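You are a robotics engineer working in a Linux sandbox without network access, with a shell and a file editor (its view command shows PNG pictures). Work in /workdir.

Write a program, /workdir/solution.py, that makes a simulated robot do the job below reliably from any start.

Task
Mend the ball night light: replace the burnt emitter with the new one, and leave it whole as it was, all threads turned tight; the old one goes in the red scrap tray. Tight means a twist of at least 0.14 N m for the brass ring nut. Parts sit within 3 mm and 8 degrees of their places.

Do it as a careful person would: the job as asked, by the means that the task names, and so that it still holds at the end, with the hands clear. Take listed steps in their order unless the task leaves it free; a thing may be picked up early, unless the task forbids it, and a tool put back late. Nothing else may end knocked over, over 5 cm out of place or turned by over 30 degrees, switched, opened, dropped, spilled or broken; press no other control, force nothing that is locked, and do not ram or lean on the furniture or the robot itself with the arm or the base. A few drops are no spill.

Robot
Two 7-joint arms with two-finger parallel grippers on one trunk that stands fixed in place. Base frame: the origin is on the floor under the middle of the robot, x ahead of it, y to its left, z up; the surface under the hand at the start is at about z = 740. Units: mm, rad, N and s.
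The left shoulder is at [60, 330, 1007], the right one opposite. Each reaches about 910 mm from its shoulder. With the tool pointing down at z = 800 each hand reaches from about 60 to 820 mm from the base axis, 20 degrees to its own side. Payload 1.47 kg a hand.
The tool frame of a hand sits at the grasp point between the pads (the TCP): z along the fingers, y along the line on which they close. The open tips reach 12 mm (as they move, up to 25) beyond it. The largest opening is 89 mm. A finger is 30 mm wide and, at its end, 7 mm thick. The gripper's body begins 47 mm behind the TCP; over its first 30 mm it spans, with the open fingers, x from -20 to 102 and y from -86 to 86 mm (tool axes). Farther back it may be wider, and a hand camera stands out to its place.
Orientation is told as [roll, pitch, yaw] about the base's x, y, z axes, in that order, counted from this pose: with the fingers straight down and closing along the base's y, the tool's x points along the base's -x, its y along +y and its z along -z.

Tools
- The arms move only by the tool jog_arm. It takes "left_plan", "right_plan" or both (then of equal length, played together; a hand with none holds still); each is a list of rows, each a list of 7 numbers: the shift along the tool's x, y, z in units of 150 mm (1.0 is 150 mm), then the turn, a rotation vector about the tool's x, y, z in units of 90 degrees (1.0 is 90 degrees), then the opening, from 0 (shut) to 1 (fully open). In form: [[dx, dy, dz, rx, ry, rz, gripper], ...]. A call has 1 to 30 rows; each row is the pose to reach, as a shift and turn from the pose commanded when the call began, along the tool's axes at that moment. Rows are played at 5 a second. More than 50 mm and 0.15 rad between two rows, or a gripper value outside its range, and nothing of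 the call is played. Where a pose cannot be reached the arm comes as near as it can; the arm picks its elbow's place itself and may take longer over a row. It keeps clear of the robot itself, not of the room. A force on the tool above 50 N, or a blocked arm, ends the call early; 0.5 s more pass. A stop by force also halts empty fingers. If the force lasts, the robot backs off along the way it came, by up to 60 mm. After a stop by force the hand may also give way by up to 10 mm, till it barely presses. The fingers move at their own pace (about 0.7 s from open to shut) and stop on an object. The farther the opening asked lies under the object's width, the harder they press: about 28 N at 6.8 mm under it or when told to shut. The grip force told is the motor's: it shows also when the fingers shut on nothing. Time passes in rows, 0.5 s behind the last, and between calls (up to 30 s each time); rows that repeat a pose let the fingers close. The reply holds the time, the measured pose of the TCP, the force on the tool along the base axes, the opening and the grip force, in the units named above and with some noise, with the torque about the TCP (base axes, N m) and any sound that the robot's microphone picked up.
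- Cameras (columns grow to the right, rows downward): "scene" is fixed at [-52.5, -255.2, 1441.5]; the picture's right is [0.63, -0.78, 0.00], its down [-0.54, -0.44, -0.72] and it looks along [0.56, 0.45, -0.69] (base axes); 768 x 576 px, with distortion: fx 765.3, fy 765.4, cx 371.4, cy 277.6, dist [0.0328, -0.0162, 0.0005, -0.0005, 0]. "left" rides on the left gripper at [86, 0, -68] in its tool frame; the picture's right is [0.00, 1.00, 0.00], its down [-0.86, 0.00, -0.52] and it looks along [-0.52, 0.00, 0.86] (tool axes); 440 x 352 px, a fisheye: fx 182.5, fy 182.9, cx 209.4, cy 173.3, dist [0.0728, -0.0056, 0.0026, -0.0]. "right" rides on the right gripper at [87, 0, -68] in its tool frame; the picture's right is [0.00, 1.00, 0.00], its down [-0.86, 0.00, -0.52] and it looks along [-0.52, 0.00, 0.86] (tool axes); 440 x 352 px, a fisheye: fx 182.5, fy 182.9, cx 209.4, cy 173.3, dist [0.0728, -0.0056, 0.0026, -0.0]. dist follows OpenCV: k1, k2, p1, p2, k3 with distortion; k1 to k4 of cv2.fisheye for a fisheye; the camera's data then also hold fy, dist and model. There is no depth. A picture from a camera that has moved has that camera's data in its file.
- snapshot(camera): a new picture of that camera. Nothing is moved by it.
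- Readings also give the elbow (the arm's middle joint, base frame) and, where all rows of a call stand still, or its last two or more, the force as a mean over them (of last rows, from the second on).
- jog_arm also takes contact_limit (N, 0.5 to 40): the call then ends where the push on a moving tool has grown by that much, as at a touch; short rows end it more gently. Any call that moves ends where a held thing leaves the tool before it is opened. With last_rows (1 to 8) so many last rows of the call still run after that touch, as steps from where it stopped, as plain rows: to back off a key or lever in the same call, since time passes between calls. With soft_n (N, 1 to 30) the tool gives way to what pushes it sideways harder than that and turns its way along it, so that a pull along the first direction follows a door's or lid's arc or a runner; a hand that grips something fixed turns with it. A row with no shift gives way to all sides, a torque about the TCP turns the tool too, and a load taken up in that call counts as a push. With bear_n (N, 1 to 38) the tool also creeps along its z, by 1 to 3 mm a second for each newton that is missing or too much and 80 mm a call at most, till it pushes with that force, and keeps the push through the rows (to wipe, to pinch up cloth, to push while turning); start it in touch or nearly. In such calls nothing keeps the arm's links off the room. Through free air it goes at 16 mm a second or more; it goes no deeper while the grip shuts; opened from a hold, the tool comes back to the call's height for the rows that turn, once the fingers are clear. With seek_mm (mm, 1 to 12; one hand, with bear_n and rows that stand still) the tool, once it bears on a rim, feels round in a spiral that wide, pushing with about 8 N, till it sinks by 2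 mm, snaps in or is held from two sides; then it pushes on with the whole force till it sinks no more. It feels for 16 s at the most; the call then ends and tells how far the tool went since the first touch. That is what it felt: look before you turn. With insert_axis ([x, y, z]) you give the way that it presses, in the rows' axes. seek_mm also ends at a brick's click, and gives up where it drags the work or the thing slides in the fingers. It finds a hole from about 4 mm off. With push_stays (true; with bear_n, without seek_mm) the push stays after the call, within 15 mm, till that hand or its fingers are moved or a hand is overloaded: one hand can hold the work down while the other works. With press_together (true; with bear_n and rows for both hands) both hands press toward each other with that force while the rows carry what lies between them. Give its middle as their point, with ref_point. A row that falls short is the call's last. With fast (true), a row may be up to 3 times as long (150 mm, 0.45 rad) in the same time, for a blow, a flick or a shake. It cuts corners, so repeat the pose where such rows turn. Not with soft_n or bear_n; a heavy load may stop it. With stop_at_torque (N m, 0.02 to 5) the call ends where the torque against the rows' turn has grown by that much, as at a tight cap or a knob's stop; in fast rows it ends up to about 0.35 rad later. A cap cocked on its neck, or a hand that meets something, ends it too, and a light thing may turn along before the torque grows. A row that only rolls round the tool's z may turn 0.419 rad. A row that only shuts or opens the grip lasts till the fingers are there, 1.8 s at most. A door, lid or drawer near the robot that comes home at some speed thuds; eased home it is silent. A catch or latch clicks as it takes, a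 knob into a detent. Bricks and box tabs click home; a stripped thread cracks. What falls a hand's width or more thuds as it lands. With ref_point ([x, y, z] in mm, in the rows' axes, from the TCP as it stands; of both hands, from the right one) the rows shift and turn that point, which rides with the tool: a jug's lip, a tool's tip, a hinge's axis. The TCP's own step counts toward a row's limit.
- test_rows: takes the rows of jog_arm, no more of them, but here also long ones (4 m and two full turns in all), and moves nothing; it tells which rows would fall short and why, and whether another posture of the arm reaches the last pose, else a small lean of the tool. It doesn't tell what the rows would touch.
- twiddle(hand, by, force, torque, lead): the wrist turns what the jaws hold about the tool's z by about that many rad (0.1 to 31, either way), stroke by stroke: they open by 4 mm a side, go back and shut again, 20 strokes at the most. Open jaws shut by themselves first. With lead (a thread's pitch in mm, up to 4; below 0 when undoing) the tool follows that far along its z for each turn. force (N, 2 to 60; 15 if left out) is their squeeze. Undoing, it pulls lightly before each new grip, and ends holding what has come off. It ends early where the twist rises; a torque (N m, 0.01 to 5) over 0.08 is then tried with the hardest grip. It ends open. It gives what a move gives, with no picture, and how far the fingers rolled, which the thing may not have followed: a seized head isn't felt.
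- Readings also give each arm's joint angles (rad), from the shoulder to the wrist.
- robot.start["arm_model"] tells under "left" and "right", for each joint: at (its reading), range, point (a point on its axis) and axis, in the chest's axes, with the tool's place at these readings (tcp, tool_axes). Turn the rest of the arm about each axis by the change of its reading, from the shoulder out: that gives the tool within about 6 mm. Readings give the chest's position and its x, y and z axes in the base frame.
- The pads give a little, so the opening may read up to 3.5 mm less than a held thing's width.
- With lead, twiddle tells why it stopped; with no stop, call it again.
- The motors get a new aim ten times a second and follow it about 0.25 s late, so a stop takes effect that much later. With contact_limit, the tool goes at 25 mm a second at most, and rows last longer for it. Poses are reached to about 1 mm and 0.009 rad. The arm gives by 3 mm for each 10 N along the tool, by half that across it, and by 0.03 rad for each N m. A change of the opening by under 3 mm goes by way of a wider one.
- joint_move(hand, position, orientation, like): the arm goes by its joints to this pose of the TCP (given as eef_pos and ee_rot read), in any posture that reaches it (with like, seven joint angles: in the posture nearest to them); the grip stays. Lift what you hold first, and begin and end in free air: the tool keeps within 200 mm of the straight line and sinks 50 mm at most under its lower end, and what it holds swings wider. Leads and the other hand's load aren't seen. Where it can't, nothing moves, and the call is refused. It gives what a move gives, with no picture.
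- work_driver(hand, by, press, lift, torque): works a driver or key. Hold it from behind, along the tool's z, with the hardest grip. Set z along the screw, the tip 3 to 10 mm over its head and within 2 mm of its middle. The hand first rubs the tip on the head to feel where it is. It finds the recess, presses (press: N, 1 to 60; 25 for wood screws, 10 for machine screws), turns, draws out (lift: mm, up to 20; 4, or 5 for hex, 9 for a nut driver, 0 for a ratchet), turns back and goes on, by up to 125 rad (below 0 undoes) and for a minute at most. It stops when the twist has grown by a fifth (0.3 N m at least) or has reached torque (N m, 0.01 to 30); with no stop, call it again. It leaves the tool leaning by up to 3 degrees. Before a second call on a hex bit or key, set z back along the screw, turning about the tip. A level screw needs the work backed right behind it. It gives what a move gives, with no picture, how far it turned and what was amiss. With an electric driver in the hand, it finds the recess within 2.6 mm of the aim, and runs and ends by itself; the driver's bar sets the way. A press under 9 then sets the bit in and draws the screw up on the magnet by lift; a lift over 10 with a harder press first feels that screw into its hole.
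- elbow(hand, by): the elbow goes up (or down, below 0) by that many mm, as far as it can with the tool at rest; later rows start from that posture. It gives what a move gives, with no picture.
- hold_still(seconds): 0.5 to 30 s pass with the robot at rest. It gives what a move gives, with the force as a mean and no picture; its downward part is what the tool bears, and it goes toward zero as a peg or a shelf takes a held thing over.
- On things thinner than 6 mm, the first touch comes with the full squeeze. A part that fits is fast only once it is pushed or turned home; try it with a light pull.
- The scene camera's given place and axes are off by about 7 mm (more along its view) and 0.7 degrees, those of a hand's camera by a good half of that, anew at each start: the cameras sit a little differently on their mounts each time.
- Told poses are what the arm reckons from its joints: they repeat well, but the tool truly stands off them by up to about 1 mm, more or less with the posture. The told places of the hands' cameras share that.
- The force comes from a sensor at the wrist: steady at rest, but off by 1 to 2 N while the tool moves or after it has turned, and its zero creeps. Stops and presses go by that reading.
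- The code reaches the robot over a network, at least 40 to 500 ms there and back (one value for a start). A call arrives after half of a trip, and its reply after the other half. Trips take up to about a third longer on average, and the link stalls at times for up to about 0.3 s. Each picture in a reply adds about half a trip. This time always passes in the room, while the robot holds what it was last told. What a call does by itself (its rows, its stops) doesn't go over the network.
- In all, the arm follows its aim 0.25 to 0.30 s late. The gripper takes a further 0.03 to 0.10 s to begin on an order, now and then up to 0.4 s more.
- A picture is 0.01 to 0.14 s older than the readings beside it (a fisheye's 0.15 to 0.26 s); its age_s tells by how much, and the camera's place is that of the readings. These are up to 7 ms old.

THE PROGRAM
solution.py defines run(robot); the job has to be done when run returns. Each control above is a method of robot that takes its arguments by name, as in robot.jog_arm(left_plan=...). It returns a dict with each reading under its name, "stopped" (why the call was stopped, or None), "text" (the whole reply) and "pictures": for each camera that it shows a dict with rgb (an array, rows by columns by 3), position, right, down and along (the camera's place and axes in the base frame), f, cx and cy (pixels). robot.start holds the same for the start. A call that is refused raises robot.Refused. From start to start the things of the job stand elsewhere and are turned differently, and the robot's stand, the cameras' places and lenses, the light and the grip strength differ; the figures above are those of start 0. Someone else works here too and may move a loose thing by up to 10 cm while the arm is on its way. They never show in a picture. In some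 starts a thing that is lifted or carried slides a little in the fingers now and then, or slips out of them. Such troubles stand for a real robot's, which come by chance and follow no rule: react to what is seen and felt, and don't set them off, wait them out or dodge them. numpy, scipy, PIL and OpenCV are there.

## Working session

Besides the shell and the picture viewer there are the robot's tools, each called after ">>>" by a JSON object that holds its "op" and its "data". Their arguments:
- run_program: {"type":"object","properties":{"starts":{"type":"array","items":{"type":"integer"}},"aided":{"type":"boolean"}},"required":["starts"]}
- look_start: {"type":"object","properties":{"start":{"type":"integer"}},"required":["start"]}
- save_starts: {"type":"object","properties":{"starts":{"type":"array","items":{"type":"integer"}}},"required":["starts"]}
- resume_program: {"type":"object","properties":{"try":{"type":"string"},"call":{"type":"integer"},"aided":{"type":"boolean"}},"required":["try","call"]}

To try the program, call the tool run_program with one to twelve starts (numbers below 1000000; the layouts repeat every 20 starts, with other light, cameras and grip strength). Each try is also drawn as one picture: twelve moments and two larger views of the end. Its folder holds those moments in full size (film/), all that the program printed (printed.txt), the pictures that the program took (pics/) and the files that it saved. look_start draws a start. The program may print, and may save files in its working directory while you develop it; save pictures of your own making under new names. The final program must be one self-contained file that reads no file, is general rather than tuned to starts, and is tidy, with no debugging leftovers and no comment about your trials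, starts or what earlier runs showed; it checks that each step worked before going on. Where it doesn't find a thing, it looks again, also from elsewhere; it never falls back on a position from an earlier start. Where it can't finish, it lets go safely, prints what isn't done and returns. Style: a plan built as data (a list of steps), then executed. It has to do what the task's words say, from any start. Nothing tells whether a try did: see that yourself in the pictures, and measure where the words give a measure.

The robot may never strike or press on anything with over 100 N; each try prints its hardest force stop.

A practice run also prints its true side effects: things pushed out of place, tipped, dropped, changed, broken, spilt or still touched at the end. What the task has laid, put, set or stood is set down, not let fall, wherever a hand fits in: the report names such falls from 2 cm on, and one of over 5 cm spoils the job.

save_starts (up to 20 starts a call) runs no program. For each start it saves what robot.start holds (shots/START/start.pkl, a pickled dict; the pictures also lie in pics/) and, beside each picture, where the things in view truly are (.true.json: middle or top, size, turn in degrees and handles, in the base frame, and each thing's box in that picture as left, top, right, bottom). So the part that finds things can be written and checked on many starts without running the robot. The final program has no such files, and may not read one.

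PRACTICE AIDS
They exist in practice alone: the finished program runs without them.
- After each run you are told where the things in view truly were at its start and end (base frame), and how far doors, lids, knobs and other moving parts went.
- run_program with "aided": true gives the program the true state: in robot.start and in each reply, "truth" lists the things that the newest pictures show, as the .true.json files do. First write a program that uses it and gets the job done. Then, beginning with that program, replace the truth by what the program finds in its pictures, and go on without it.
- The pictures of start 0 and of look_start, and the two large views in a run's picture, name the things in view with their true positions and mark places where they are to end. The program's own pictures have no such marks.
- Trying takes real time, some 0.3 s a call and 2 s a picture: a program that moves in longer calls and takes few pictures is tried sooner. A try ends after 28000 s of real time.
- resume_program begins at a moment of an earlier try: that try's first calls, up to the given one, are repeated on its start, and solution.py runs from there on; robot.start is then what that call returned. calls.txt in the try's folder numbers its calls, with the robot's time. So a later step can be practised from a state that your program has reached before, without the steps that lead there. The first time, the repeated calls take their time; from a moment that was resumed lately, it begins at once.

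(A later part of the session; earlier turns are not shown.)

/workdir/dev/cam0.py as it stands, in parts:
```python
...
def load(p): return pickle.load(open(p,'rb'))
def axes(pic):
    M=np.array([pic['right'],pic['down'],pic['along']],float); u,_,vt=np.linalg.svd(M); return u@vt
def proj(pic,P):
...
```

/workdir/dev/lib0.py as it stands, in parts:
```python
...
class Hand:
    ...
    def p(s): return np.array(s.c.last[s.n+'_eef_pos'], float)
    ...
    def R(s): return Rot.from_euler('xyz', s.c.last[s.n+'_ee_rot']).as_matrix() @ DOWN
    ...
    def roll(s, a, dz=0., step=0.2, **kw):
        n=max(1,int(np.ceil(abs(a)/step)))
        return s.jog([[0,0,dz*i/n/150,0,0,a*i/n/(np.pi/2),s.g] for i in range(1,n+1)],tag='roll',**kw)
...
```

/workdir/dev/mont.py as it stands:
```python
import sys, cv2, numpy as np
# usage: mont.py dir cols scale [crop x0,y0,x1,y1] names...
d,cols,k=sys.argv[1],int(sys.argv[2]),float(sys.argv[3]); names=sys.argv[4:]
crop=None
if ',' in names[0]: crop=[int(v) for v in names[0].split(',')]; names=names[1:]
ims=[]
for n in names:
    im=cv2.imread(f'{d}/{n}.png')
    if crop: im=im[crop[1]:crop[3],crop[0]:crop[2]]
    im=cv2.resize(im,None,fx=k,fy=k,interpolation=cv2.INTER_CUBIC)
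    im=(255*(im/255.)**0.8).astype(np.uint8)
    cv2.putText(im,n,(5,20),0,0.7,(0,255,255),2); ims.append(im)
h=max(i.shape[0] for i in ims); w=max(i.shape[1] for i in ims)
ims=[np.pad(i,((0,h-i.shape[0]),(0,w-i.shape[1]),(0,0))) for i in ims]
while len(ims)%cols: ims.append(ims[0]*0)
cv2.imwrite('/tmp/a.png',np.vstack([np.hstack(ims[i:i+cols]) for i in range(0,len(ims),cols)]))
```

View /tmp/a.png

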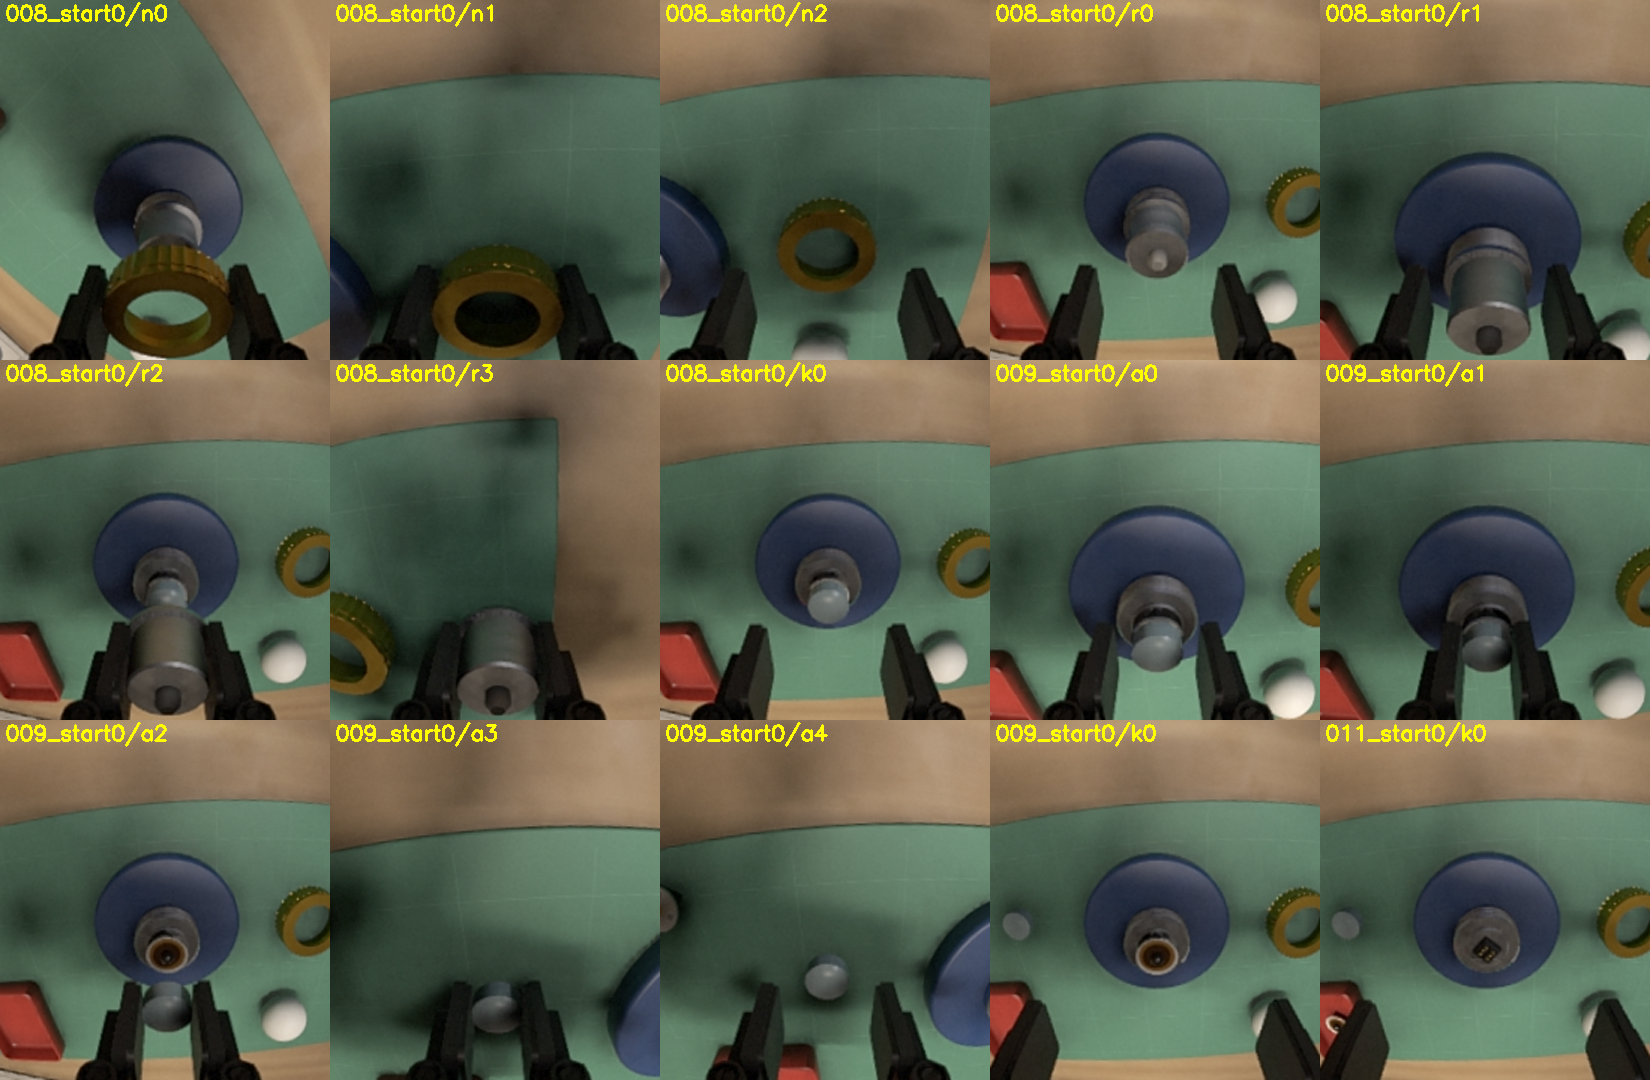

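```bash
cd /workdir && python - <<'E'
import pickle,numpy as np
from scipy.spatial.transform import Rotation as Rot
np.set_printoptions(precision=2,suppress=True,linewidth=200)
for s in range(20):
    d=pickle.load(open(f'shots/{s}/start.pkl','rb'))
    if s==0:
        print(d['arm_model']['right']); print(d.keys())
    print(s,'R',np.round(d['right_eef_pos']),np.round(d['right_elbow']),np.array(d['right_joint angles']),'L',np.round(d['left_eef_pos']),np.array(d['left_joint angles']))
E
```

```text
{'at': [0.61575, -0.11205, -0.09844, 1.96786, -0.01134, 1.28456, -2.62358], 'range': [[-3.05433, 3.05433], [-2.02458, 2.05949], [-3.05433, 3.05433], [-0.05236, 3.15905], [-3.05433, 3.05433], [-1.65806, 3.10669], [-3.05433, 3.05433]], 'point': [[60.0, -330.0, 0.0], [60.0, -330.0, 0.0], [33.2, -348.9, 291.2], [78.6, -323.2, 297.0], [383.0, -149.4, 274.9], [383.0, -149.4, 274.9], [449.0, -111.5, 178.0]], 'axis': [[0.0, 0.0, 1.0], [-0.5776, 0.8163, 0.0], [-0.0913, -0.0646, 0.9937], [-0.4951, 0.8688, 0.011], [0.8321, 0.4778, -0.2816], [-0.4979, 0.8672, 0.0001], [0.0007, 0.0005, -1.0]], 'slides': [False, False, False, False, False, False, False], 'tcp': [449.1, -111.5, 28.2], 'tool_axes': [[-1.0, -0.0032, -0.0007], [-0.0032, 1.0, 0.0005], [0.0007, 0.0005, -1.0]]}
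dict_keys(['stopped', 'text', 'clock', 'left_eef_pos', 'left_ee_rot', 'left_ft_force', 'left_wrist_torque', 'left_grip_width', 'left_grasp_force', 'left_joint angles', 'left_elbow', 'right_eef_pos', 'right_ee_rot', 'right_ft_force', 'right_wrist_torque', 'right_grip_width', 'right_grasp_force', 'right_joint angles', 'right_elbow', 'chest position', 'chest axes', 'pictures', 'arm_model'])
0 R [ 449. -111. 1035.] [  79. -323. 1304.] [ 0.62 -0.11 -0.1   1.97 -0.01  1.28 -2.62] L [ 529.  359. 1016.] [-1.53  0.53  1.75  1.9  -0.54  1.38 -2.79]
1 R [ 364. -143. 1080.] [  35. -412. 1292.] [ 1.04 -0.45 -0.38  2.11 -0.17  1.45 -2.43] L [ 442.  300. 1012.] [ 1.27 -0.63 -0.95  2.2  -0.52  1.37 -2.6 ]
2 R [ 390.  -39. 1048.] [  68. -320. 1304.] [ 0.65 -0.14  0.07  1.96  0.01  1.32 -2.43] L [ 427.  425. 1034.] [-0.67 -0.36  0.35  2.19  0.13  1.3   2.77]
3 R [ 453.  -97. 1012.] [  88. -314. 1303.] [ 0.53 -0.07  0.    1.99  0.    1.22 -2.61] L [ 353.  300. 1101.] [ 0.93 -0.75 -0.52  2.18 -0.34  1.64 -2.63]
4 R [ 376. -108. 1072.] [  39. -369. 1301.] [ 0.84 -0.32 -0.2   2.06 -0.06  1.4  -2.47] L [ 559.  350. 1021.] [ 1.85 -0.78 -1.42  1.75 -0.77  1.55 -2.63]
5 R [ 454.  -88. 1046.] [  90. -310. 1303.] [ 0.46 -0.06  0.09  1.88  0.01  1.32 -2.6 ] L [ 400.  233. 1102.] [ 1.05 -0.52 -0.57  2.05 -0.27  1.54 -2.59]
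6 R [ 424. -185. 1019.] [  41. -370. 1301.] [ 0.74 -0.31 -0.32  2.19 -0.1   1.25 -2.68] L [ 429.  176. 1004.] [ 1.02 -0.31 -0.55  2.2  -0.17  1.21 -2.6 ]
7 R [ 379.  -97. 1097.] [  50. -365. 1302.] [ 0.92 -0.29 -0.25  1.96 -0.07  1.47 -2.45] L [ 388.  253. 1051.] [ 1.09 -0.64 -0.64  2.24 -0.37  1.45 -2.54]
8 R [ 436. -154. 1068.] [  65. -366. 1302.] [ 0.99 -0.25 -0.48  1.98 -0.12  1.38 -2.6 ] L [ 355.  166. 1098.] [ 1.14 -0.54 -0.46  2.1  -0.23  1.53 -2.39]
9 R [ 376. -108. 1093.] [  41. -370. 1301.] [ 0.87 -0.32 -0.21  1.99 -0.07  1.46 -2.47] L [ 429.  318. 1017.] [ 1.06 -0.59 -0.83  2.24 -0.43  1.35 -2.71]
10 R [ 441. -139. 1039.] [  94. -387. 1297.] [ 1.46 -0.3  -0.87  2.02 -0.23  1.32 -2.48] L [ 376.  271. 1076.] [ 1.13 -0.73 -0.64  2.2  -0.41  1.56 -2.52]
11 R [ 446. -121. 1000.] [  78. -330. 1304.] [ 0.73 -0.13 -0.23  2.08 -0.03  1.18 -2.62] L [ 401.  231. 1096.] [ 0.63 -0.43 -0.27  2.07 -0.11  1.49 -2.75]
12 R [ 440. -143. 1027.] [  70. -355. 1303.] [ 0.95 -0.21 -0.45  2.07 -0.09  1.26 -2.6 ] L [ 431.  168. 1076.] [ 1.03 -0.29 -0.53  1.99 -0.15  1.42 -2.6 ]
13 R [ 385.  -70. 1084.] [  53. -337. 1304.] [ 0.69 -0.21 -0.02  1.93 -0.    1.42 -2.46] L [ 450.  370. 1006.] [ 1.07 -0.57 -0.97  2.2  -0.47  1.32 -2.83]
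14 R [ 458. -226.  992.] [ 121. -489. 1251.] [ 1.65 -0.67 -1.13  2.15 -0.61  1.35 -2.38] L [ 349.  178. 1101.] [ 1.   -0.55 -0.37  2.12 -0.19  1.54 -2.45]
15 R [ 445. -126. 1041.] [  75. -337. 1304.] [ 0.82 -0.15 -0.31  1.99 -0.05  1.3  -2.62] L [ 374.  272. 1070.] [ 1.15 -0.75 -0.65  2.22 -0.42  1.56 -2.5 ]
16 R [ 384.  -75. 1079.] [  52. -343. 1304.] [ 0.74 -0.23 -0.07  1.96 -0.01  1.41 -2.46] L [ 357.  162. 1100.] [ 1.06 -0.51 -0.4   2.09 -0.19  1.52 -2.42]
17 R [ 443. -132. 1024.] [  76. -346. 1304.] [ 0.95 -0.17 -0.44  2.05 -0.08  1.25 -2.6 ] L [ 402.  230. 1034.] [ 1.35 -0.68 -0.81  2.23 -0.47  1.43 -2.4 ]
18 R [ 380.  -94. 1087.] [  45. -357. 1303.] [ 0.8  -0.28 -0.14  1.98 -0.04  1.44 -2.47] L [ 399.  235. 1052.] [ 1.43 -0.74 -0.82  2.18 -0.52  1.52 -2.35]
19 R [ 496.  -95. 1032.] [ 122. -301. 1297.] [ 0.24  0.06  0.26  1.79 -0.02  1.3  -2.63] L [ 404.  226. 1033.] [ 1.33 -0.64 -0.8   2.22 -0.45  1.42 -2.42]
```

View /workdir/runs/016_start22/film.png

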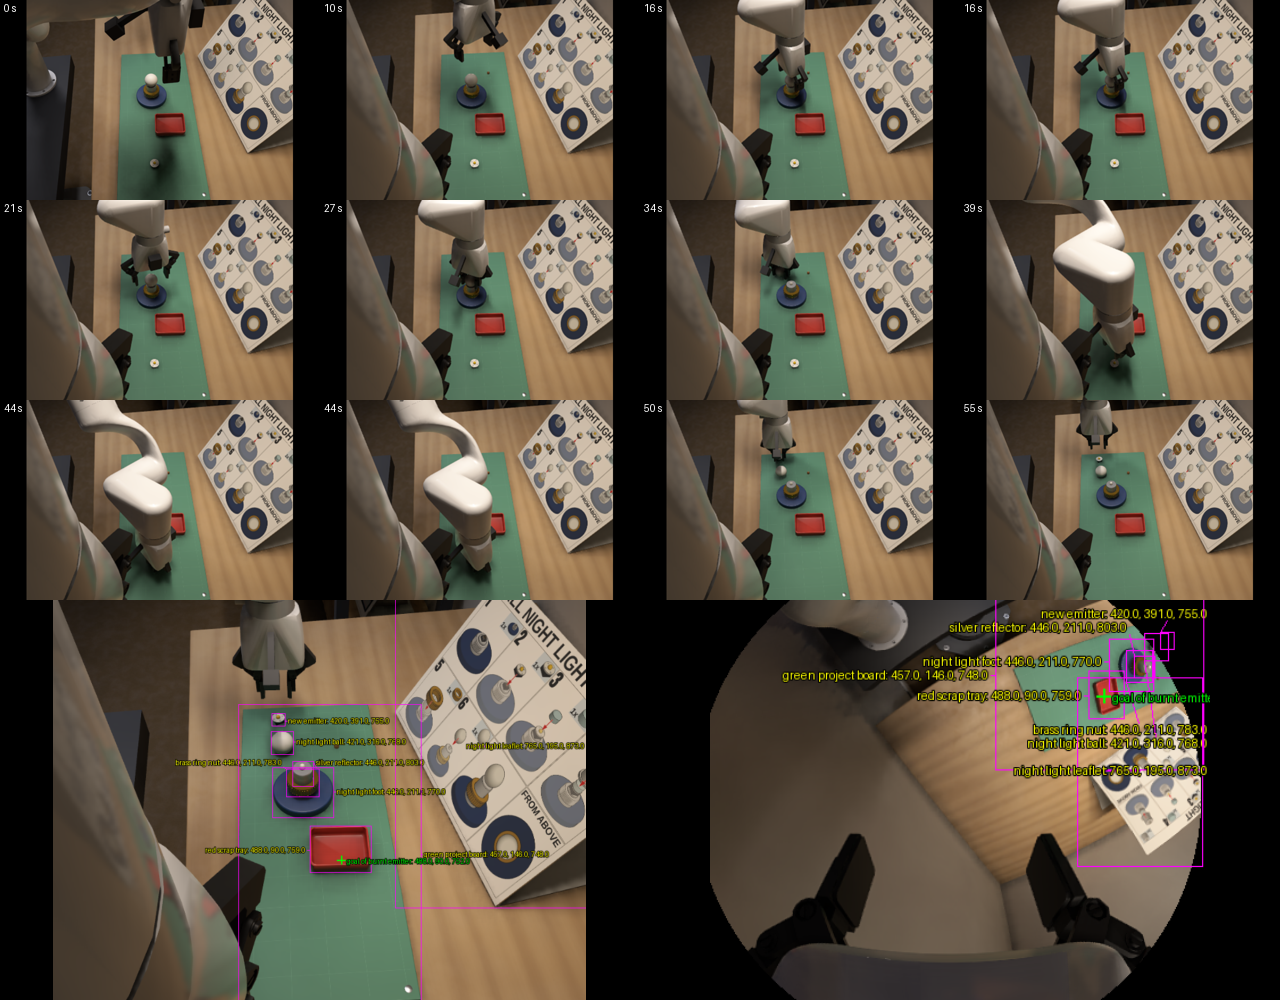

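```bash
cd /workdir && ls runs/016_start21/pics | head -8; cat runs/016_start21/pics/*001*.json | head -c 1200; echo; ls runs/016_start21/pics | wc -l; cat > /tmp/c.py <<'E'
import sys; sys.path.insert(0,'/workdir/dev')
from cam0 import *
import json,glob
np.set_printoptions(precision=2,suppress=True,linewidth=220)
def col(pic,P):
    uv=proj(pic,np.array(P,float)[None]).astype(np.float32)
    return np.median(cv2.remap(pic['rgb'].astype(np.float32),uv[...,0],uv[...,1],cv2.INTER_LINEAR)[0],0)
def ab(c): return np.log((c[[0,2]]+2)/(c[1]+2))
for s in range(20):
    d=load(f'shots/{s}/start.pkl'); T={}
    for f in glob.glob(f'shots/{s}/pics/*.true.json'):
        for t in json.load(open(f))['things']:
            if 'centre' in t: T[t['name']]=np.array(t['centre'])
    pic=d['pictures']['left']; a=np.linspace(0,6.28,40); u=np.c_[np.cos(a),np.sin(a),0*a]
    g=col(pic,T['green project board']+100*u); f=T['night light foot'].copy(); f[2]=760
    o={'foot':col(pic,f+42*u),'tray':col(pic,T['red scrap tray']+15*u),'ball':col(pic,f+[0,0,73]+5*u),'wood':col(pic,T['green project board']+[0,360,-8]+40*u)}
    print(s,pic['f'],pic['cx'],pic['cy'],g.round(),ab(g),*[f'{k} {ab(v)-ab(g)} {v[1]/g[1]:.1f}' for k,v in o.items()],'blk',pic['rgb'][:12,:12].mean().round(1),pic['rgb'][:12,:12].std().round(1))
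E
python /tmp/c.py
```

```text
000_left.json
000_left.png
000_right.json
000_right.png
000_scene.json
000_scene.png
003_left.json
003_left.png

40
0 182.5 209.4 173.3 [ 82. 101.  87.] [-0.2  -0.14] foot [0.07 0.46] 0.6 tray [ 1.38 -0.11] 0.4 ball [0.25 0.07] 1.6 wood [ 0.4 -0.1] 1.1 blk 0.2 0.5
1 182.5 209.4 173.3 [ 96. 128. 105.] [-0.28 -0.19] foot [0.25 0.54] 0.6 tray [ 1.44 -0.03] 0.5 ball [0.35 0.14] 1.7 wood [ 0.53 -0.08] 0.8 blk 0.2 0.4
2 182.5 209.4 173.3 [ 90. 121. 100.] [-0.29 -0.18] foot [0.16 0.47] 0.6 tray [1.34 0.01] 0.5 ball [0.35 0.14] 1.7 wood [ 0.51 -0.09] 1.0 blk 0.4 0.7
3 182.5 209.4 173.3 [117. 164. 129.] [-0.34 -0.24] foot [0.25 0.48] 0.6 tray [1.41 0.01] 0.4 ball [0.37 0.18] 1.5 wood [ 0.53 -0.05] 1.0 blk 0.5 0.9
4 182.5 209.4 173.3 [ 76. 110.  86.] [-0.37 -0.24] foot [0.29 0.57] 0.6 tray [0.37 0.24] 0.0 ball [0.41 0.18] 1.7 wood [ 0.57 -0.  ] 0.9 blk 0.4 0.6
5 182.5 209.4 173.3 [106. 139. 110.] [-0.27 -0.24] foot [0.27 0.4 ] 0.7 tray [ 1.32 -0.  ] 0.4 ball [0.33 0.15] 1.6 wood [ 0.5  -0.07] 0.9 blk 1.0 1.5
6 182.5 209.4 173.3 [ 76. 105.  85.] [-0.32 -0.21] foot [0.24 0.51] 0.6 tray [1.37 0.03] 0.4 ball [0.38 0.15] 1.7 wood [ 0.52 -0.08] 1.3 blk 0.6 0.9
7 182.5 209.4 173.3 [100. 141. 112.] [-0.33 -0.22] foot [0.22 0.38] 0.6 tray [1.46 0.03] 0.3 ball [0.39 0.16] 1.4 wood [ 0.54 -0.05] 0.9 blk 0.4 0.8
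8 182.5 209.4 173.3 [103. 141. 113.] [-0.31 -0.22] foot [0.22 0.53] 0.6 tray [1.37 0.02] 0.4 ball [0.35 0.15] 1.6 wood [ 0.52 -0.07] 1.1 blk 0.3 0.6
9 182.5 209.4 173.3 [ 97. 144. 115.] [-0.38 -0.22] foot [0.29 0.54] 0.5 tray [1.54 0.  ] 0.2 ball [0.4  0.18] 1.6 wood [ 0.59 -0.04] 0.8 blk 0.7 1.0
10 182.5 209.4 173.3 [ 92. 131. 103.] [-0.34 -0.24] foot [0.24 0.44] 0.6 tray [ 1.48 -0.05] 0.2 ball [0.4  0.18] 1.3 wood [ 0.56 -0.06] 1.0 blk 0.9 1.3
11 182.5 209.4 173.3 [100. 140. 115.] [-0.33 -0.2 ] foot [0.22 0.46] 0.6 tray [1.34 0.02] 0.3 ball [0.35 0.14] 1.6 wood [ 0.51 -0.08] 1.0 blk 0.2 0.4
12 182.5 209.4 173.3 [117. 161. 128.] [-0.31 -0.23] foot [0.15 0.49] 0.5 tray [1.42 0.  ] 0.3 ball [0.34 0.18] 1.5 wood [ 0.54 -0.09] 1.0 blk 0.3 0.5
13 182.5 209.4 173.3 [ 96. 132. 100.] [-0.31 -0.28] foot [0.24 0.53] 0.5 tray [1.39 0.02] 0.4 ball [0.39 0.18] 1.6 wood [ 0.58 -0.06] 0.8 blk 0.3 0.6
14 182.5 209.4 173.3 [117. 163. 137.] [-0.33 -0.17] foot [0.24 0.42] 0.7 tray [1.28 0.04] 0.5 ball [0.33 0.16] 1.6 wood [ 0.51 -0.08] 1.0 blk 0.6 0.9
15 182.5 209.4 173.3 [118. 171. 137.] [-0.36 -0.22] foot [0.24 0.49] 0.6 tray [1.44 0.  ] 0.3 ball [0.37 0.18] 1.5 wood [ 0.54 -0.08] 0.9 blk 0.4 0.6
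16 182.5 209.4 173.3 [126. 173. 137.] [-0.31 -0.23] foot [0.24 0.49] 0.6 tray [1.38 0.03] 0.4 ball [0.35 0.18] 1.4 wood [ 0.54 -0.06] 1.0 blk 0.3 0.6
17 182.5 209.4 173.3 [111. 158. 128.] [-0.35 -0.21] foot [0.2 0.4] 0.6 tray [1.32 0.08] 0.5 ball [0.38 0.16] 1.5 wood [ 0.55 -0.08] 0.9 blk 0.9 1.1
18 182.5 209.4 173.3 [104. 145. 114.] [-0.32 -0.24] foot [0.29 0.51] 0.6 tray [1.31 0.07] 0.5 ball [0.37 0.17] 1.6 wood [ 0.55 -0.08] 1.0 blk 0.4 0.6
19 182.5 209.4 173.3 [ 98. 141. 115.] [-0.36 -0.2 ] foot [0.23 0.49] 0.6 tray [1.41 0.03] 0.3 ball [0.37 0.17] 1.5 wood [ 0.53 -0.07] 1.0 blk 0.4 0.8cat: 'runs/016_start21/pics/*001*.json': No such file or directory
```

```bash
cd /workdir && cat runs/016_start21/pics/003_left.json; echo; python - <<'E'
import sys; sys.path.insert(0,'/workdir/dev')
from cam0 import *
d=load('runs/016_start21/s0.pkl'); p=d['pic']; print({k:v for k,v in p.items() if k!='rgb'}); print(np.abs(cv2.imread('runs/016_start21/pics/003_left.png')[:,:,::-1].astype(int)-p['rgb']).max())
from scipy.spatial.transform import Rotation as Rot
np.set_printoptions(precision=4,suppress=True,linewidth=220)
for r in ['016_start21','016_start22']:
  for n in ['s0','c0','c1','c2','c3','c4','c5','b3','e0']:
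    d=load(f'runs/{r}/{n}.pkl'); p=d['pic']; s=d['state']; R=Rot.from_euler('xyz',s['left_ee_rot']).as_matrix()@np.diag([-1.,1,-1])
    print(n,(R.T@(np.array(p['position'])-s['left_eef_pos'])).round(2),(axes(p)@R).ravel(),p['age_s'])
E
```

```text
{"position": [317.4, -63.0, 1027.4], "right": [-0.0488, 0.9988, -0.0015], "down": [0.8545, 0.0424, 0.5177], "along": [0.5172, 0.0239, -0.8556], "f": 182.5, "cx": 209.4, "cy": 173.3, "fy": 182.9, "dist": [0.0728, -0.0056, 0.0026, -0.0], "model": "fisheye", "age_s": 0.237}
{'position': array([ 317.4,  -63. , 1027.4]), 'right': array([-0.0488,  0.9988, -0.0015]), 'down': array([0.8545, 0.0424, 0.5177]), 'along': array([ 0.5172,  0.0239, -0.8556]), 'f': 182.5, 'cx': 209.4, 'cy': 173.3, 'fy': 182.9, 'dist': array([ 0.0728, -0.0056,  0.0026, -0.    ]), 'model': 'fisheye', 'age_s': 0.237}
0
s0 [ 86.7   -0.65 -68.27] [-0.0003  1.      0.0015 -0.8566  0.0006 -0.516  -0.516  -0.0014  0.8566] 0.237
c0 [ 86.22  -0.86 -67.8 ] [-0.0009  1.      0.0003 -0.8571 -0.0006 -0.5152 -0.5152 -0.0007  0.8571] 0.241
c1 [ 86.55  -0.66 -67.83] [-0.0024  1.      0.0015 -0.8562 -0.0013 -0.5166 -0.5166 -0.0026  0.8562] 0.211
c2 [ 87.66  -0.12 -67.52] [-0.002   1.     -0.0026 -0.8557 -0.0031 -0.5175 -0.5175  0.0012  0.8557] 0.235
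c3 [ 86.8    1.04 -67.9 ] [-0.0027  1.     -0.0017 -0.8554 -0.0032 -0.518  -0.518   0.      0.8554] 0.239
c4 [ 85.64   0.22 -68.  ] [-0.0012  1.      0.0006 -0.8556 -0.0007 -0.5176 -0.5176 -0.0011  0.8556] 0.243
c5 [ 86.77  -0.9  -67.62] [-0.0007  1.     -0.0009 -0.8563 -0.0011 -0.5164 -0.5164  0.0004  0.8563] 0.243
b3 [ 87.22  -0.86 -67.72] [-0.0008  1.     -0.001  -0.8563 -0.0012 -0.5165 -0.5165  0.0004  0.8563] 0.222
e0 [ 86.99  -0.84 -67.66] [-0.0001  1.      0.0008 -0.8559  0.0003 -0.5171 -0.5171 -0.0007  0.8559] 0.238
s0 [ 87.22  -0.39 -68.1 ] [ 0.0024  1.     -0.0001 -0.8563  0.002  -0.5165 -0.5165  0.0014  0.8563] 0.213
c0 [ 87.31  -0.8  -67.84] [ 0.0014  1.     -0.0007 -0.856   0.0009 -0.517  -0.517   0.0014  0.856 ] 0.215
c1 [ 87.04  -0.3  -67.9 ] [ 0.0002  1.      0.0005 -0.8564  0.0005 -0.5163 -0.5163 -0.0003  0.8564] 0.228
c2 [ 86.67   0.58 -67.77] [-0.      1.     -0.0011 -0.8562 -0.0006 -0.5167 -0.5167  0.0009  0.8562] 0.24
c3 [ 86.03   0.5  -67.5 ] [-0.      1.      0.0014 -0.8553  0.0007 -0.5182 -0.5182 -0.0012  0.8553] 0.208
c4 [ 86.24  -0.72 -67.59] [ 0.0003  1.     -0.0002 -0.8564  0.0002 -0.5164 -0.5164  0.0003  0.8564] 0.22
c5 [ 87.14  -0.06 -68.07] [-0.0001  1.     -0.0013 -0.8561 -0.0007 -0.5168 -0.5168  0.0011  0.8561] 0.21
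b3 [ 87.19   0.09 -67.87] [ 0.0001  1.     -0.0002 -0.856  -0.     -0.517  -0.517   0.0002  0.856 ] 0.231
e0 [ 87.4   -0.48 -67.8 ] [ 0.0008  1.     -0.0014 -0.8563 -0.0001 -0.5164 -0.5164  0.0016  0.8563] 0.234
```

```bash
cd /workdir && python - <<'E'
import sys,glob,os; sys.path.insert(0,'/workdir/dev')
from cam0 import *
from scipy.spatial.transform import Rotation as Rot
np.set_printoptions(precision=1,suppress=True,linewidth=250)
M=np.array([[0,1,0],[-0.8561,0,-0.5168],[-0.5168,0,0.8561]])
for r in ['016_start21','016_start22','016_start23','016_start28','016_start36']:
  o=[]
  for f in sorted(glob.glob(f'runs/{r}/*.pkl'),key=lambda f:load(f)['state']['clock']):
    d=load(f); p=d['pic']; s=d['state']; R=Rot.from_euler('xyz',s['left_ee_rot']).as_matrix()@np.diag([-1.,1,-1])
    Rc=axes(p).T@M
    o.append([s['clock'],*(np.array(s['left_eef_pos'])-(p['position']-Rc@[86.67,0,-67.8])),*(1000*Rot.from_matrix(R@Rc.T).as_rotvec())])
  print(r); print(np.array(o).T)
for s in range(6):
    d=load(f'shots/{s}/start.pkl');p=d['pictures']['left'];Rc=axes(p).T@M
    print(np.array(d['left_eef_pos'])-(p['position']-Rc@[86.67,0,-67.8]), np.array(d['left_eef_pos'])-d['arm_model']['left']['tcp']-np.array(d['chest position']))
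E
```

```text
016_start21
[[ 4.9  6.8  8.4 10.3 12.3 14.2 18.4 19.8 21.9 24.7 29.5 35.3 38.9 40.2 42.  46.7 51.5]
 [ 0.1 -0.3 -0.   0.   0.2  0.2 -0.3 -0.4 -0.1  0.2  0.1  0.1 -0.3 -0.4 -0.5 -0.4  0.3]
 [ 0.8  1.   1.   0.9  0.9  1.1  0.8  0.8  0.9  0.8  1.   0.9  1.1  1.1  1.1  0.9  1. ]
 [-0.4  0.2 -0.   0.2 -0.2 -0.3  0.2  0.2 -0.1  0.   0.1  0.1  0.   0.1  0.2  0.3 -0. ]
 [ 1.5  0.1  1.5 -1.1  1.4  0.8 -0.5 -0.4 -0.7 -0.6 -0.7  0.6  1.  -0.8 -0.7 -0.7  0.3]
 [-0.9 -1.9 -0.3 -2.5 -1.7 -0.8 -0.8 -1.  -0.8 -0.8 -0.8  0.5 -0.7 -1.2 -1.1 -0.6 -1.5]
 [ 0.3  0.9  2.4  2.   2.7  1.2  0.7  0.7  0.3  0.7  0.8  0.1  0.6  0.6  0.9  1.8  1.6]]
016_start22
[[13.5 15.2 16.4 18.1 19.8 21.5 25.3 27.3 29.2 31.6 36.  40.4 42.9 44.5 45.9 50.2 54.5]
 [ 0.5  0.3  0.3  0.6  0.6  0.6  0.3  0.4  0.6  0.6  0.4  0.5  0.2  0.3  0.2  0.6  0.9]
 [ 0.4  0.8  0.4  0.2  0.6  0.5  0.4  0.4  0.7  0.7  0.4  0.7  0.4  0.4  0.6  0.3  0.5]
 [-0.3 -0.1 -0.1  0.   0.2  0.3 -0.3 -0.3  0.2 -0.  -0.1  0.   0.  -0.   0.   0.2  0. ]
 [ 0.  -0.7  0.7  0.5 -0.9 -0.5 -0.7 -0.6 -0.8 -0.2 -0.3 -1.  -1.7 -1.4 -1.2 -0.8 -0.8]
 [-0.4 -0.1 -0.3 -1.  -1.9  0.1 -1.1 -1.2 -1.3  0.2 -0.  -1.1 -1.  -0.8 -1.2 -0.2 -0.3]
 [-2.4 -1.4 -0.2  0.   0.  -0.3  0.1  0.   0.1 -1.6 -0.1 -0.8 -0.8 -0.8 -0.5 -0.8 -1. ]]
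016_start23
[[ 4.1  5.8  7.3  9.3 11.3 13.2 17.5 19.6 21.7 25.4 30.4 35.7 38.6 39.9 41.7 45.5 50.4]
 [ 0.9  0.8  0.5  0.5  0.8  0.7  0.6  0.6  0.7  0.4  0.5  0.5  0.6  0.6  0.5  0.7  0.3]
 [-0.   0.  -0.2  0.1 -0.   0.1 -0.3 -0.4 -0.3  0.1 -0.1 -0.  -0.2 -0.1 -0.  -0.2 -0.4]
 [-0.  -0.2 -0.2 -0.3 -0.3  0.  -0.1 -0.1 -0.  -0.1  0.  -0.2 -0.1  0.1  0.  -0.2 -0.1]
 [ 0.9 -1.4  0.3  0.8 -0.3  1.7  0.3  0.7 -0.8  0.6 -0.5  0.6  0.6  0.5  0.7 -0.6 -0.5]
 [ 0.3  0.4  0.5  0.4  0.4 -1.3  0.8  1.  -0.5  0.9  0.  -0.1  0.3 -0.5 -0.1  1.1  0.1]
 [ 0.8  0.6  0.3  1.1  0.9  0.6 -0.7 -0.7 -0.6 -0.5 -0.4  0.1  0.   0.  -0.2 -0.6 -0.5]]
016_start28
[[ 4.   6.3  8.4 11.  13.5 16.  21.2 23.1 25.8 29.5 35.4 41.  44.7 47.4 49.7 54.6 60.4]
 [-1.4 -0.8 -0.7 -0.9 -0.9 -1.  -1.3 -1.3 -1.2 -1.4 -1.1 -1.5 -0.9 -0.9 -1.2 -1.2 -1.3]
 [-0.3 -0.3 -0.1 -0.2 -0.2  0.1 -0.   0.  -0.1  0.   0.  -0.4 -0.4 -0.3 -0.1 -0.1 -0.1]
 [ 0.1 -0.3 -0.   0.   0.1 -0.2 -0.2 -0.1 -0.1 -0.2  0.1 -0.2  0.1 -0.   0.4  0.  -0.1]
 [ 2.1 -0.7  1.3  0.3 -0.9  1.7 -0.2 -0.7 -0.8  0.9  0.6 -0.3 -0.3 -0.1  0.2 -0.4 -0.5]
 [ 1.8  1.8  0.2 -0.3  0.4  0.9  1.6  1.2  1.1 -0.5  0.   1.2  1.3  1.3  1.4  0.6  0.4]
 [ 2.2 -0.5 -0.8  2.9  2.9  3.   0.7  0.7  0.4  1.4  1.5 -0.1  0.1  0.1  0.   1.4 -0.6]]
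016_start36
[[ 3.   4.5  5.9  7.7  9.5 11.2 15.2 17.1 19.1 21.8 26.3 30.4 33.2 34.3 35.9 40.4 45.8]
 [ 0.9  0.2  0.7  0.8  0.8  0.8  0.7  0.6  0.8  0.5  0.7  0.6  0.4  0.6  0.5  0.6  0.4]
 [-0.4 -0.2  0.1  0.   0.4  0.4 -0.2 -0.  -0.  -0.  -0.  -0.   0.  -0.3 -0.1 -0.  -0. ]
 [ 0.8  0.   0.  -0.   0.  -0.3 -0.1 -0.   0.1  0.   0.1 -0.2  0.2 -0.  -0.1 -0.2 -0.1]
 [-0.2  1.  -0.2  0.2  0.4  1.5  0.4  1.5  0.   0.3  0.8 -0.4  0.1  0.3  0.2 -0.1  0.6]
 [ 1.3  1.8  1.3  0.7  2.1  1.5  1.9  2.3  1.3  1.3  2.1  2.4  2.2  2.2  1.7  0.5  1.1]
 [-0.1 -0.4 -1.1 -0.4  0.   0.5 -0.6 -0.7 -0.4 -0.6 -0.9  0.1 -0.1 -0.2 -0.3 -1.8 -0.5]]
[-0.7 -0.3  0.3] [0.  0.2 0.1]
[ 0.3 -0.7  0.1] [-0.2  0.2  0.2]
[-0.8  0.5  0.1] [0.  0.1 0.1]
[-1.2  0.2 -0.2] [-0.1  0.2  0.1]
[ 0.3 -0.4 -0.1] [ 0.1  0.2 -0.1]
[ 0.6  0.4 -0.1] [0.  0.1 0.1]
```

```bash
cd /workdir && python dev/mont.py runs 4 3.2 145,105,275,265 016_start21/c1 016_start22/c2 016_start23/c3 016_start24/c4 016_start28/c1 016_start34/c2 016_start36/c3 016_start28/c3
```

```text
(no output)
```

View /tmp/a.png

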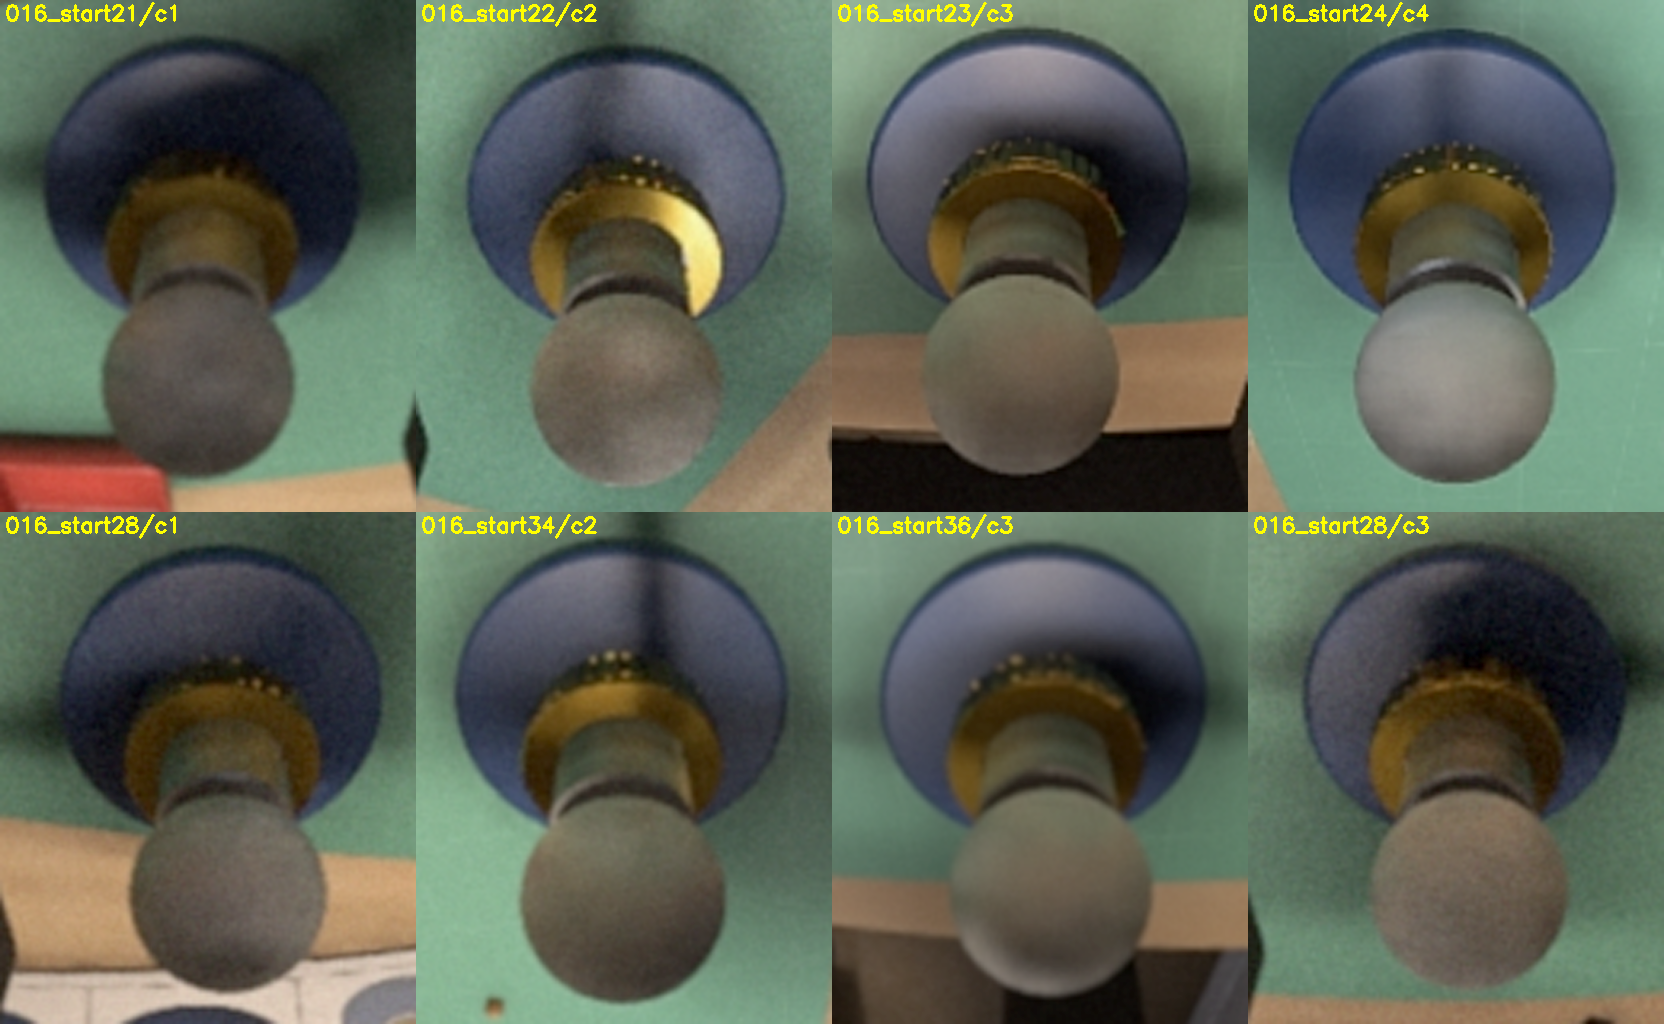

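```bash
cd /workdir && cat > dev/v1.py <<'E'
import numpy as np, cv2, pickle
from scipy.ndimage import gaussian_filter1d
from scipy.optimize import least_squares
from scipy.spatial.transform import Rotation as Rot
UP=np.array([0,0,1.])
def unit(v): return v/np.linalg.norm(v,axis=-1,keepdims=True)
def circle(n):
    a=np.arange(n)*2*np.pi/n; return np.c_[np.cos(a),np.sin(a)]
class View:
    def __init__(s,pic,tcp,mount):
        s.pic=pic; s.tcp=np.array(tcp,float); s.rgb=pic['rgb'].astype(np.float32)
        s.told=Rot.from_matrix([pic['right'],pic['down'],pic['along']]).as_matrix(); s.set(mount)
    def set(s,m):
        s.origin=s.tcp+m[:3]@s.told; s.axes=Rot.from_rotvec(m[3:6]).as_matrix()@s.told; s.k=1+m[6]
    def project(s,P):
        q=(P-s.origin)@s.axes.T; p=s.pic
        r=np.hypot(q[...,0],q[...,1])+1e-9; th=np.arctan2(r,q[...,2])
        k=s.k*th*np.polyval([*p['dist'][::-1],1],th*th)/r
        return np.stack([p['f']*k*q[...,0]+p['cx'],p['fy']*k*q[...,1]+p['cy']],-1)
    def sample(s,P):
        uv=s.project(P).astype(np.float32); sh=uv.shape[:-1]
        return cv2.remap(s.rgb,uv.reshape(sh[0],-1,2),None,cv2.INTER_CUBIC).reshape(*sh,3)
def solid(rings): return np.vstack([np.c_[r*circle(72),np.full(72,z)] for r,z in rings])
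def ball(r,z): return [(r*np.cos(a),z+r*np.sin(a)) for a in np.linspace(-1.25,1.57,24)]
def frame(view,pts):
    c=pts.mean(0); d=c-view.origin; D=np.linalg.norm(d); w=d/D; e1=unit(np.cross(view.axes[1],w)); return np.array([e1,np.cross(w,e1),w]),D
def flat(dirs,B,D):
    q=dirs@B.T; return D*q[:,:2]/q[:,2:]
def outline(view,pts,n=60):
    B,D=frame(view,pts); h=cv2.convexHull(flat(pts-view.origin,B,D).astype(np.float32))[:,0].astype(float)
    h=np.vstack([h,h[:1]]); t=np.r_[0,np.cumsum(np.linalg.norm(np.diff(h,axis=0),axis=1))]
    u=np.arange(n)*t[-1]/n; p=np.c_[np.interp(u,t,h[:,0]),np.interp(u,t,h[:,1])]
    tg=unit(np.roll(p,-1,0)-np.roll(p,1,0)); nr=np.c_[tg[:,1],-tg[:,0]]
    return view.origin+D*B[2]+p@B[:2],nr@B[:2],tg@B[:2],D/view.pic['f']
N=circle(120)
def miss(view,pts,dirs):
    B,D=frame(view,pts); h=(flat(pts-view.origin,B,D)@N.T).max(0)
    return (flat(dirs,B,D)@N.T-h).max(1)
def feat(c):
    l=np.sqrt(np.maximum(c,0)+8)
    return np.stack([l[...,1]*0.5+0.25*(l[...,0]+l[...,2]),2*(l[...,0]-l[...,1]),1.5*(l[...,2]-l[...,1])],-1)
def edges(view,pts,reach,hide=()):
    P,n,t,px=outline(view,pts)
    keep=np.ones(len(P),bool)
    for o in hide: keep&=miss(view,o,P-view.origin)>2
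    P,n,t=P[keep],n[keep],t[keep]
    ds=px/4; m=int(reach/ds)+12; s=np.arange(-m,m+1)*ds
    G=P[:,None,None]+n[:,None,None]*s[None,:,None,None]+t[:,None,None]*(np.linspace(-1.5,1.5,5)*px)[None,None,:,None]
    f=feat(view.sample(G).mean(2)); g=np.linalg.norm(gaussian_filter1d(f,2.5,axis=1,order=1),axis=2)*4
    B,D=frame(view,pts); k=np.arange(-reach,reach+1e-6,px/2); S=np.stack(np.meshgrid(k,k),-1).reshape(-1,2); S=S[np.hypot(*S.T)<=reach]@B[:2]
    idx=np.rint(S@n.T/ds).astype(int)+m; sc=np.tanh(g/0.6)[np.arange(len(P)),idx].mean(1); b=idx[sc.argmax()]
    w=g*np.exp(-0.5*((np.arange(2*m+1)-b[:,None])/8.)**2); j=w.argmax(1).clip(1,2*m-1); r=np.arange(len(P))
    for _ in range(3): j=(j+np.sign(g[r,j+1]-g[r,j-1]).astype(int)*(np.maximum(g[r,j+1],g[r,j-1])>g[r,j])).clip(1,2*m-1)
    return P+n*s[j,None],g[r,j],sc.max()
E
cat > /tmp/t1.py <<'E'
import sys,glob; sys.path.insert(0,'/workdir/dev')
from v1 import *
np.set_printoptions(precision=2,suppress=True,linewidth=220)
F={21:(350,53),22:(446,211),23:(393,108),24:(425,117),28:(501,27),34:(371,16),36:(533,97)}
FOOT=solid([(50,0),(50,9),(48,12)]); BALL=solid(ball(20,85)); NUT=solid([(26,27),(26,43)]); REF=solid([(16,43),(16,66)])
M=np.array([[0,1,0],[-0.8561,0,-0.5168],[-0.5168,0,0.8561]]); m0=np.r_[M@[86.67,0,-67.8],0,0,0,0]
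tiles=[];allr=[]
for st,f in F.items():
    V=[]
    for n in ['s0','c0','c1','c2','c3','c4','c5']:
        d=pickle.load(open(f'runs/016_start{st}/{n}.pkl','rb')); V.append(View(d['pic'],d['state']['left_eef_pos'],m0))
    x=np.r_[m0,f,f]
    for it,reach in enumerate([9,3]):
        obs=[]
        for v in V:
            v.set(x[:7]); a=np.r_[x[7:9],748]; b=np.r_[x[9:11],748]
            for kind,pts,hide in [(0,FOOT+a,[BALL+b,NUT+a,REF+a]),(1,BALL+b,[])]:
                E,g,sc=edges(v,pts,reach,hide); obs.append((v,kind,(E-v.origin)@v.axes.T,np.tanh(g/0.6),sc))
        def res(x,split=False):
            o=[]
            for v,kind,d,w,sc in obs:
                v.set(x[:7]); pts=FOOT+np.r_[x[7:9],748] if kind==0 else BALL+np.r_[x[9:11],748]
                o.append(miss(v,pts,d@v.axes)*(1 if split else w/(frame(v,pts)[1]/182)))
            if split: return o
            return np.concatenate(o+[(x[:7]-m0)/[3,3,4,.007,.007,.007,float(sys.argv[1])],(x[7:9]-x[9:11])/0.5])
        x=least_squares(res,x,loss='soft_l1',f_scale=0.5,x_scale=[1,1,1,.01,.01,.01,.01,1,1,1,1],diff_step=None,max_nfev=12).x
    o=res(x,True)
    print(st,'dt',x[:3]-m0[:3],'dr',np.degrees(x[3:6]),'f%',round(100*x[6],2),'foot',x[7:9]-f,'ball',x[9:11]-x[7:9])
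    print('    med',np.array([np.median(r) for r in o]),'\n    mad',np.array([np.median(abs(r)) for r in o]))
    row=[]
    for (v,kind,d,w,sc),r in zip(obs,o):
        if kind==0:
            c=v.project(np.r_[x[7:9],775]); A=np.array([[3,0,150-3*c[0]],[0,3,150-3*c[1]]]); im=cv2.warpAffine(v.pic['rgb'],A,(300,380),flags=cv2.INTER_CUBIC); row.append(im)
        for u,e in zip(v.project(v.origin+d@v.axes),r): cv2.circle(im,tuple(np.rint(A@[*u,1]).astype(int).tolist()),1,(255,0,0) if e>0.4 else (0,255,255) if e<-0.4 else (255,255,0),-1)
    tiles.append(np.hstack(row[:6]))
cv2.imwrite('/tmp/a.png',np.vstack([tiles[0],tiles[2],tiles[4]])[:,:,::-1])
E
time python /tmp/t1.py 0.00001
```

```text
21 dt [ 4.02 -1.57 -0.91] dr [-0.52  0.75 -0.56] f% 0.0 foot [-0.16 -0.2 ] ball [0.15 0.08]
    med [-0.46  0.27  0.32 -0.2   0.21 -0.19  0.28 -0.15  0.3   0.19  0.24 -0.01  0.28 -0.34] 
    mad [0.82 0.31 0.59 0.25 0.53 0.2  0.74 0.16 0.3  0.26 0.49 0.16 0.49 0.34]
22 dt [ 0.39 -3.21 -1.59] dr [-0.67  0.61 -0.57] f% 0.0 foot [0.49 0.05] ball [ 0.03 -0.25]
    med [-0.4  -0.1   0.6  -0.26  0.25 -0.14  0.28 -0.03  0.26 -0.02  0.24 -0.04  0.24 -0.43] 
    mad [0.47 0.33 0.6  0.42 0.28 0.15 0.28 0.15 0.27 0.16 0.49 0.14 0.48 0.44]
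23 dt [4.77 0.5  1.09] dr [-0.32  0.54 -0.51] f% -0.0 foot [-0.46  0.1 ] ball [ 0.06 -0.03]
    med [ 0.39 -0.08  0.41 -0.22  0.18 -0.13  0.32 -0.21  0.21  0.14  0.3  -0.05  0.12 -0.22] 
    mad [0.47 0.16 0.41 0.33 0.31 0.14 0.37 0.22 0.26 0.16 0.38 0.07 0.43 0.22]
24 dt [1.34 1.87 2.4 ] dr [-1.42  0.46 -1.65] f% -0.0 foot [-0.08  0.11] ball [-0.19 -0.53]
    med [ 0.46  0.17 -0.37 -0.2   1.05 -0.17  0.21 -0.11  0.78  0.03  0.58 -0.11  0.85 -0.17] 
    mad [0.74 0.44 0.92 0.47 1.05 0.18 1.12 0.13 1.4  0.13 0.58 0.12 1.22 0.25]
28 dt [-3.86 -0.95  0.98] dr [-0.4  -0.14  0.16] f% -0.0 foot [0.18 0.42] ball [-0.06 -0.07]
    med [ 0.4  -0.95  0.33 -0.21  0.23 -0.14  0.   -0.02  0.38  0.15  0.09  0.01  0.24 -0.21] 
    mad [0.42 0.95 0.56 0.44 0.49 0.17 0.52 0.16 0.73 0.15 0.72 0.16 0.45 0.3 ]
34 dt [ 0.73 -0.2   6.14] dr [-0.51  0.11 -0.54] f% 0.0 foot [-0.14  1.16] ball [ 0.43 -0.33]
    med [-0.05  0.2   0.61 -0.38  0.06 -0.23  0.08 -0.1  -0.43  0.18  0.62  0.05  0.11 -0.21] 
    mad [0.85 0.4  0.61 0.66 0.56 0.24 1.72 0.18 1.41 0.18 0.62 0.16 0.55 0.21]
36 dt [-1.74  4.52  3.43] dr [-2.27 -0.24 -0.88] f% -0.0 foot [-1.02  0.13] ball [ 0.2  -0.78]
    med [-0.77  0.23 -0.28 -0.3   1.02 -0.2  -0.17 -0.01 -0.5   0.12  0.54  0.04 -0.26 -0.23] 
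    mad [1.31 0.3  0.69 0.88 1.02 0.21 1.11 0.12 2.02 0.25 0.54 0.2  1.29 0.24]
real	0m5.602s
user	0m5.712s
sys	0m0.104s
```

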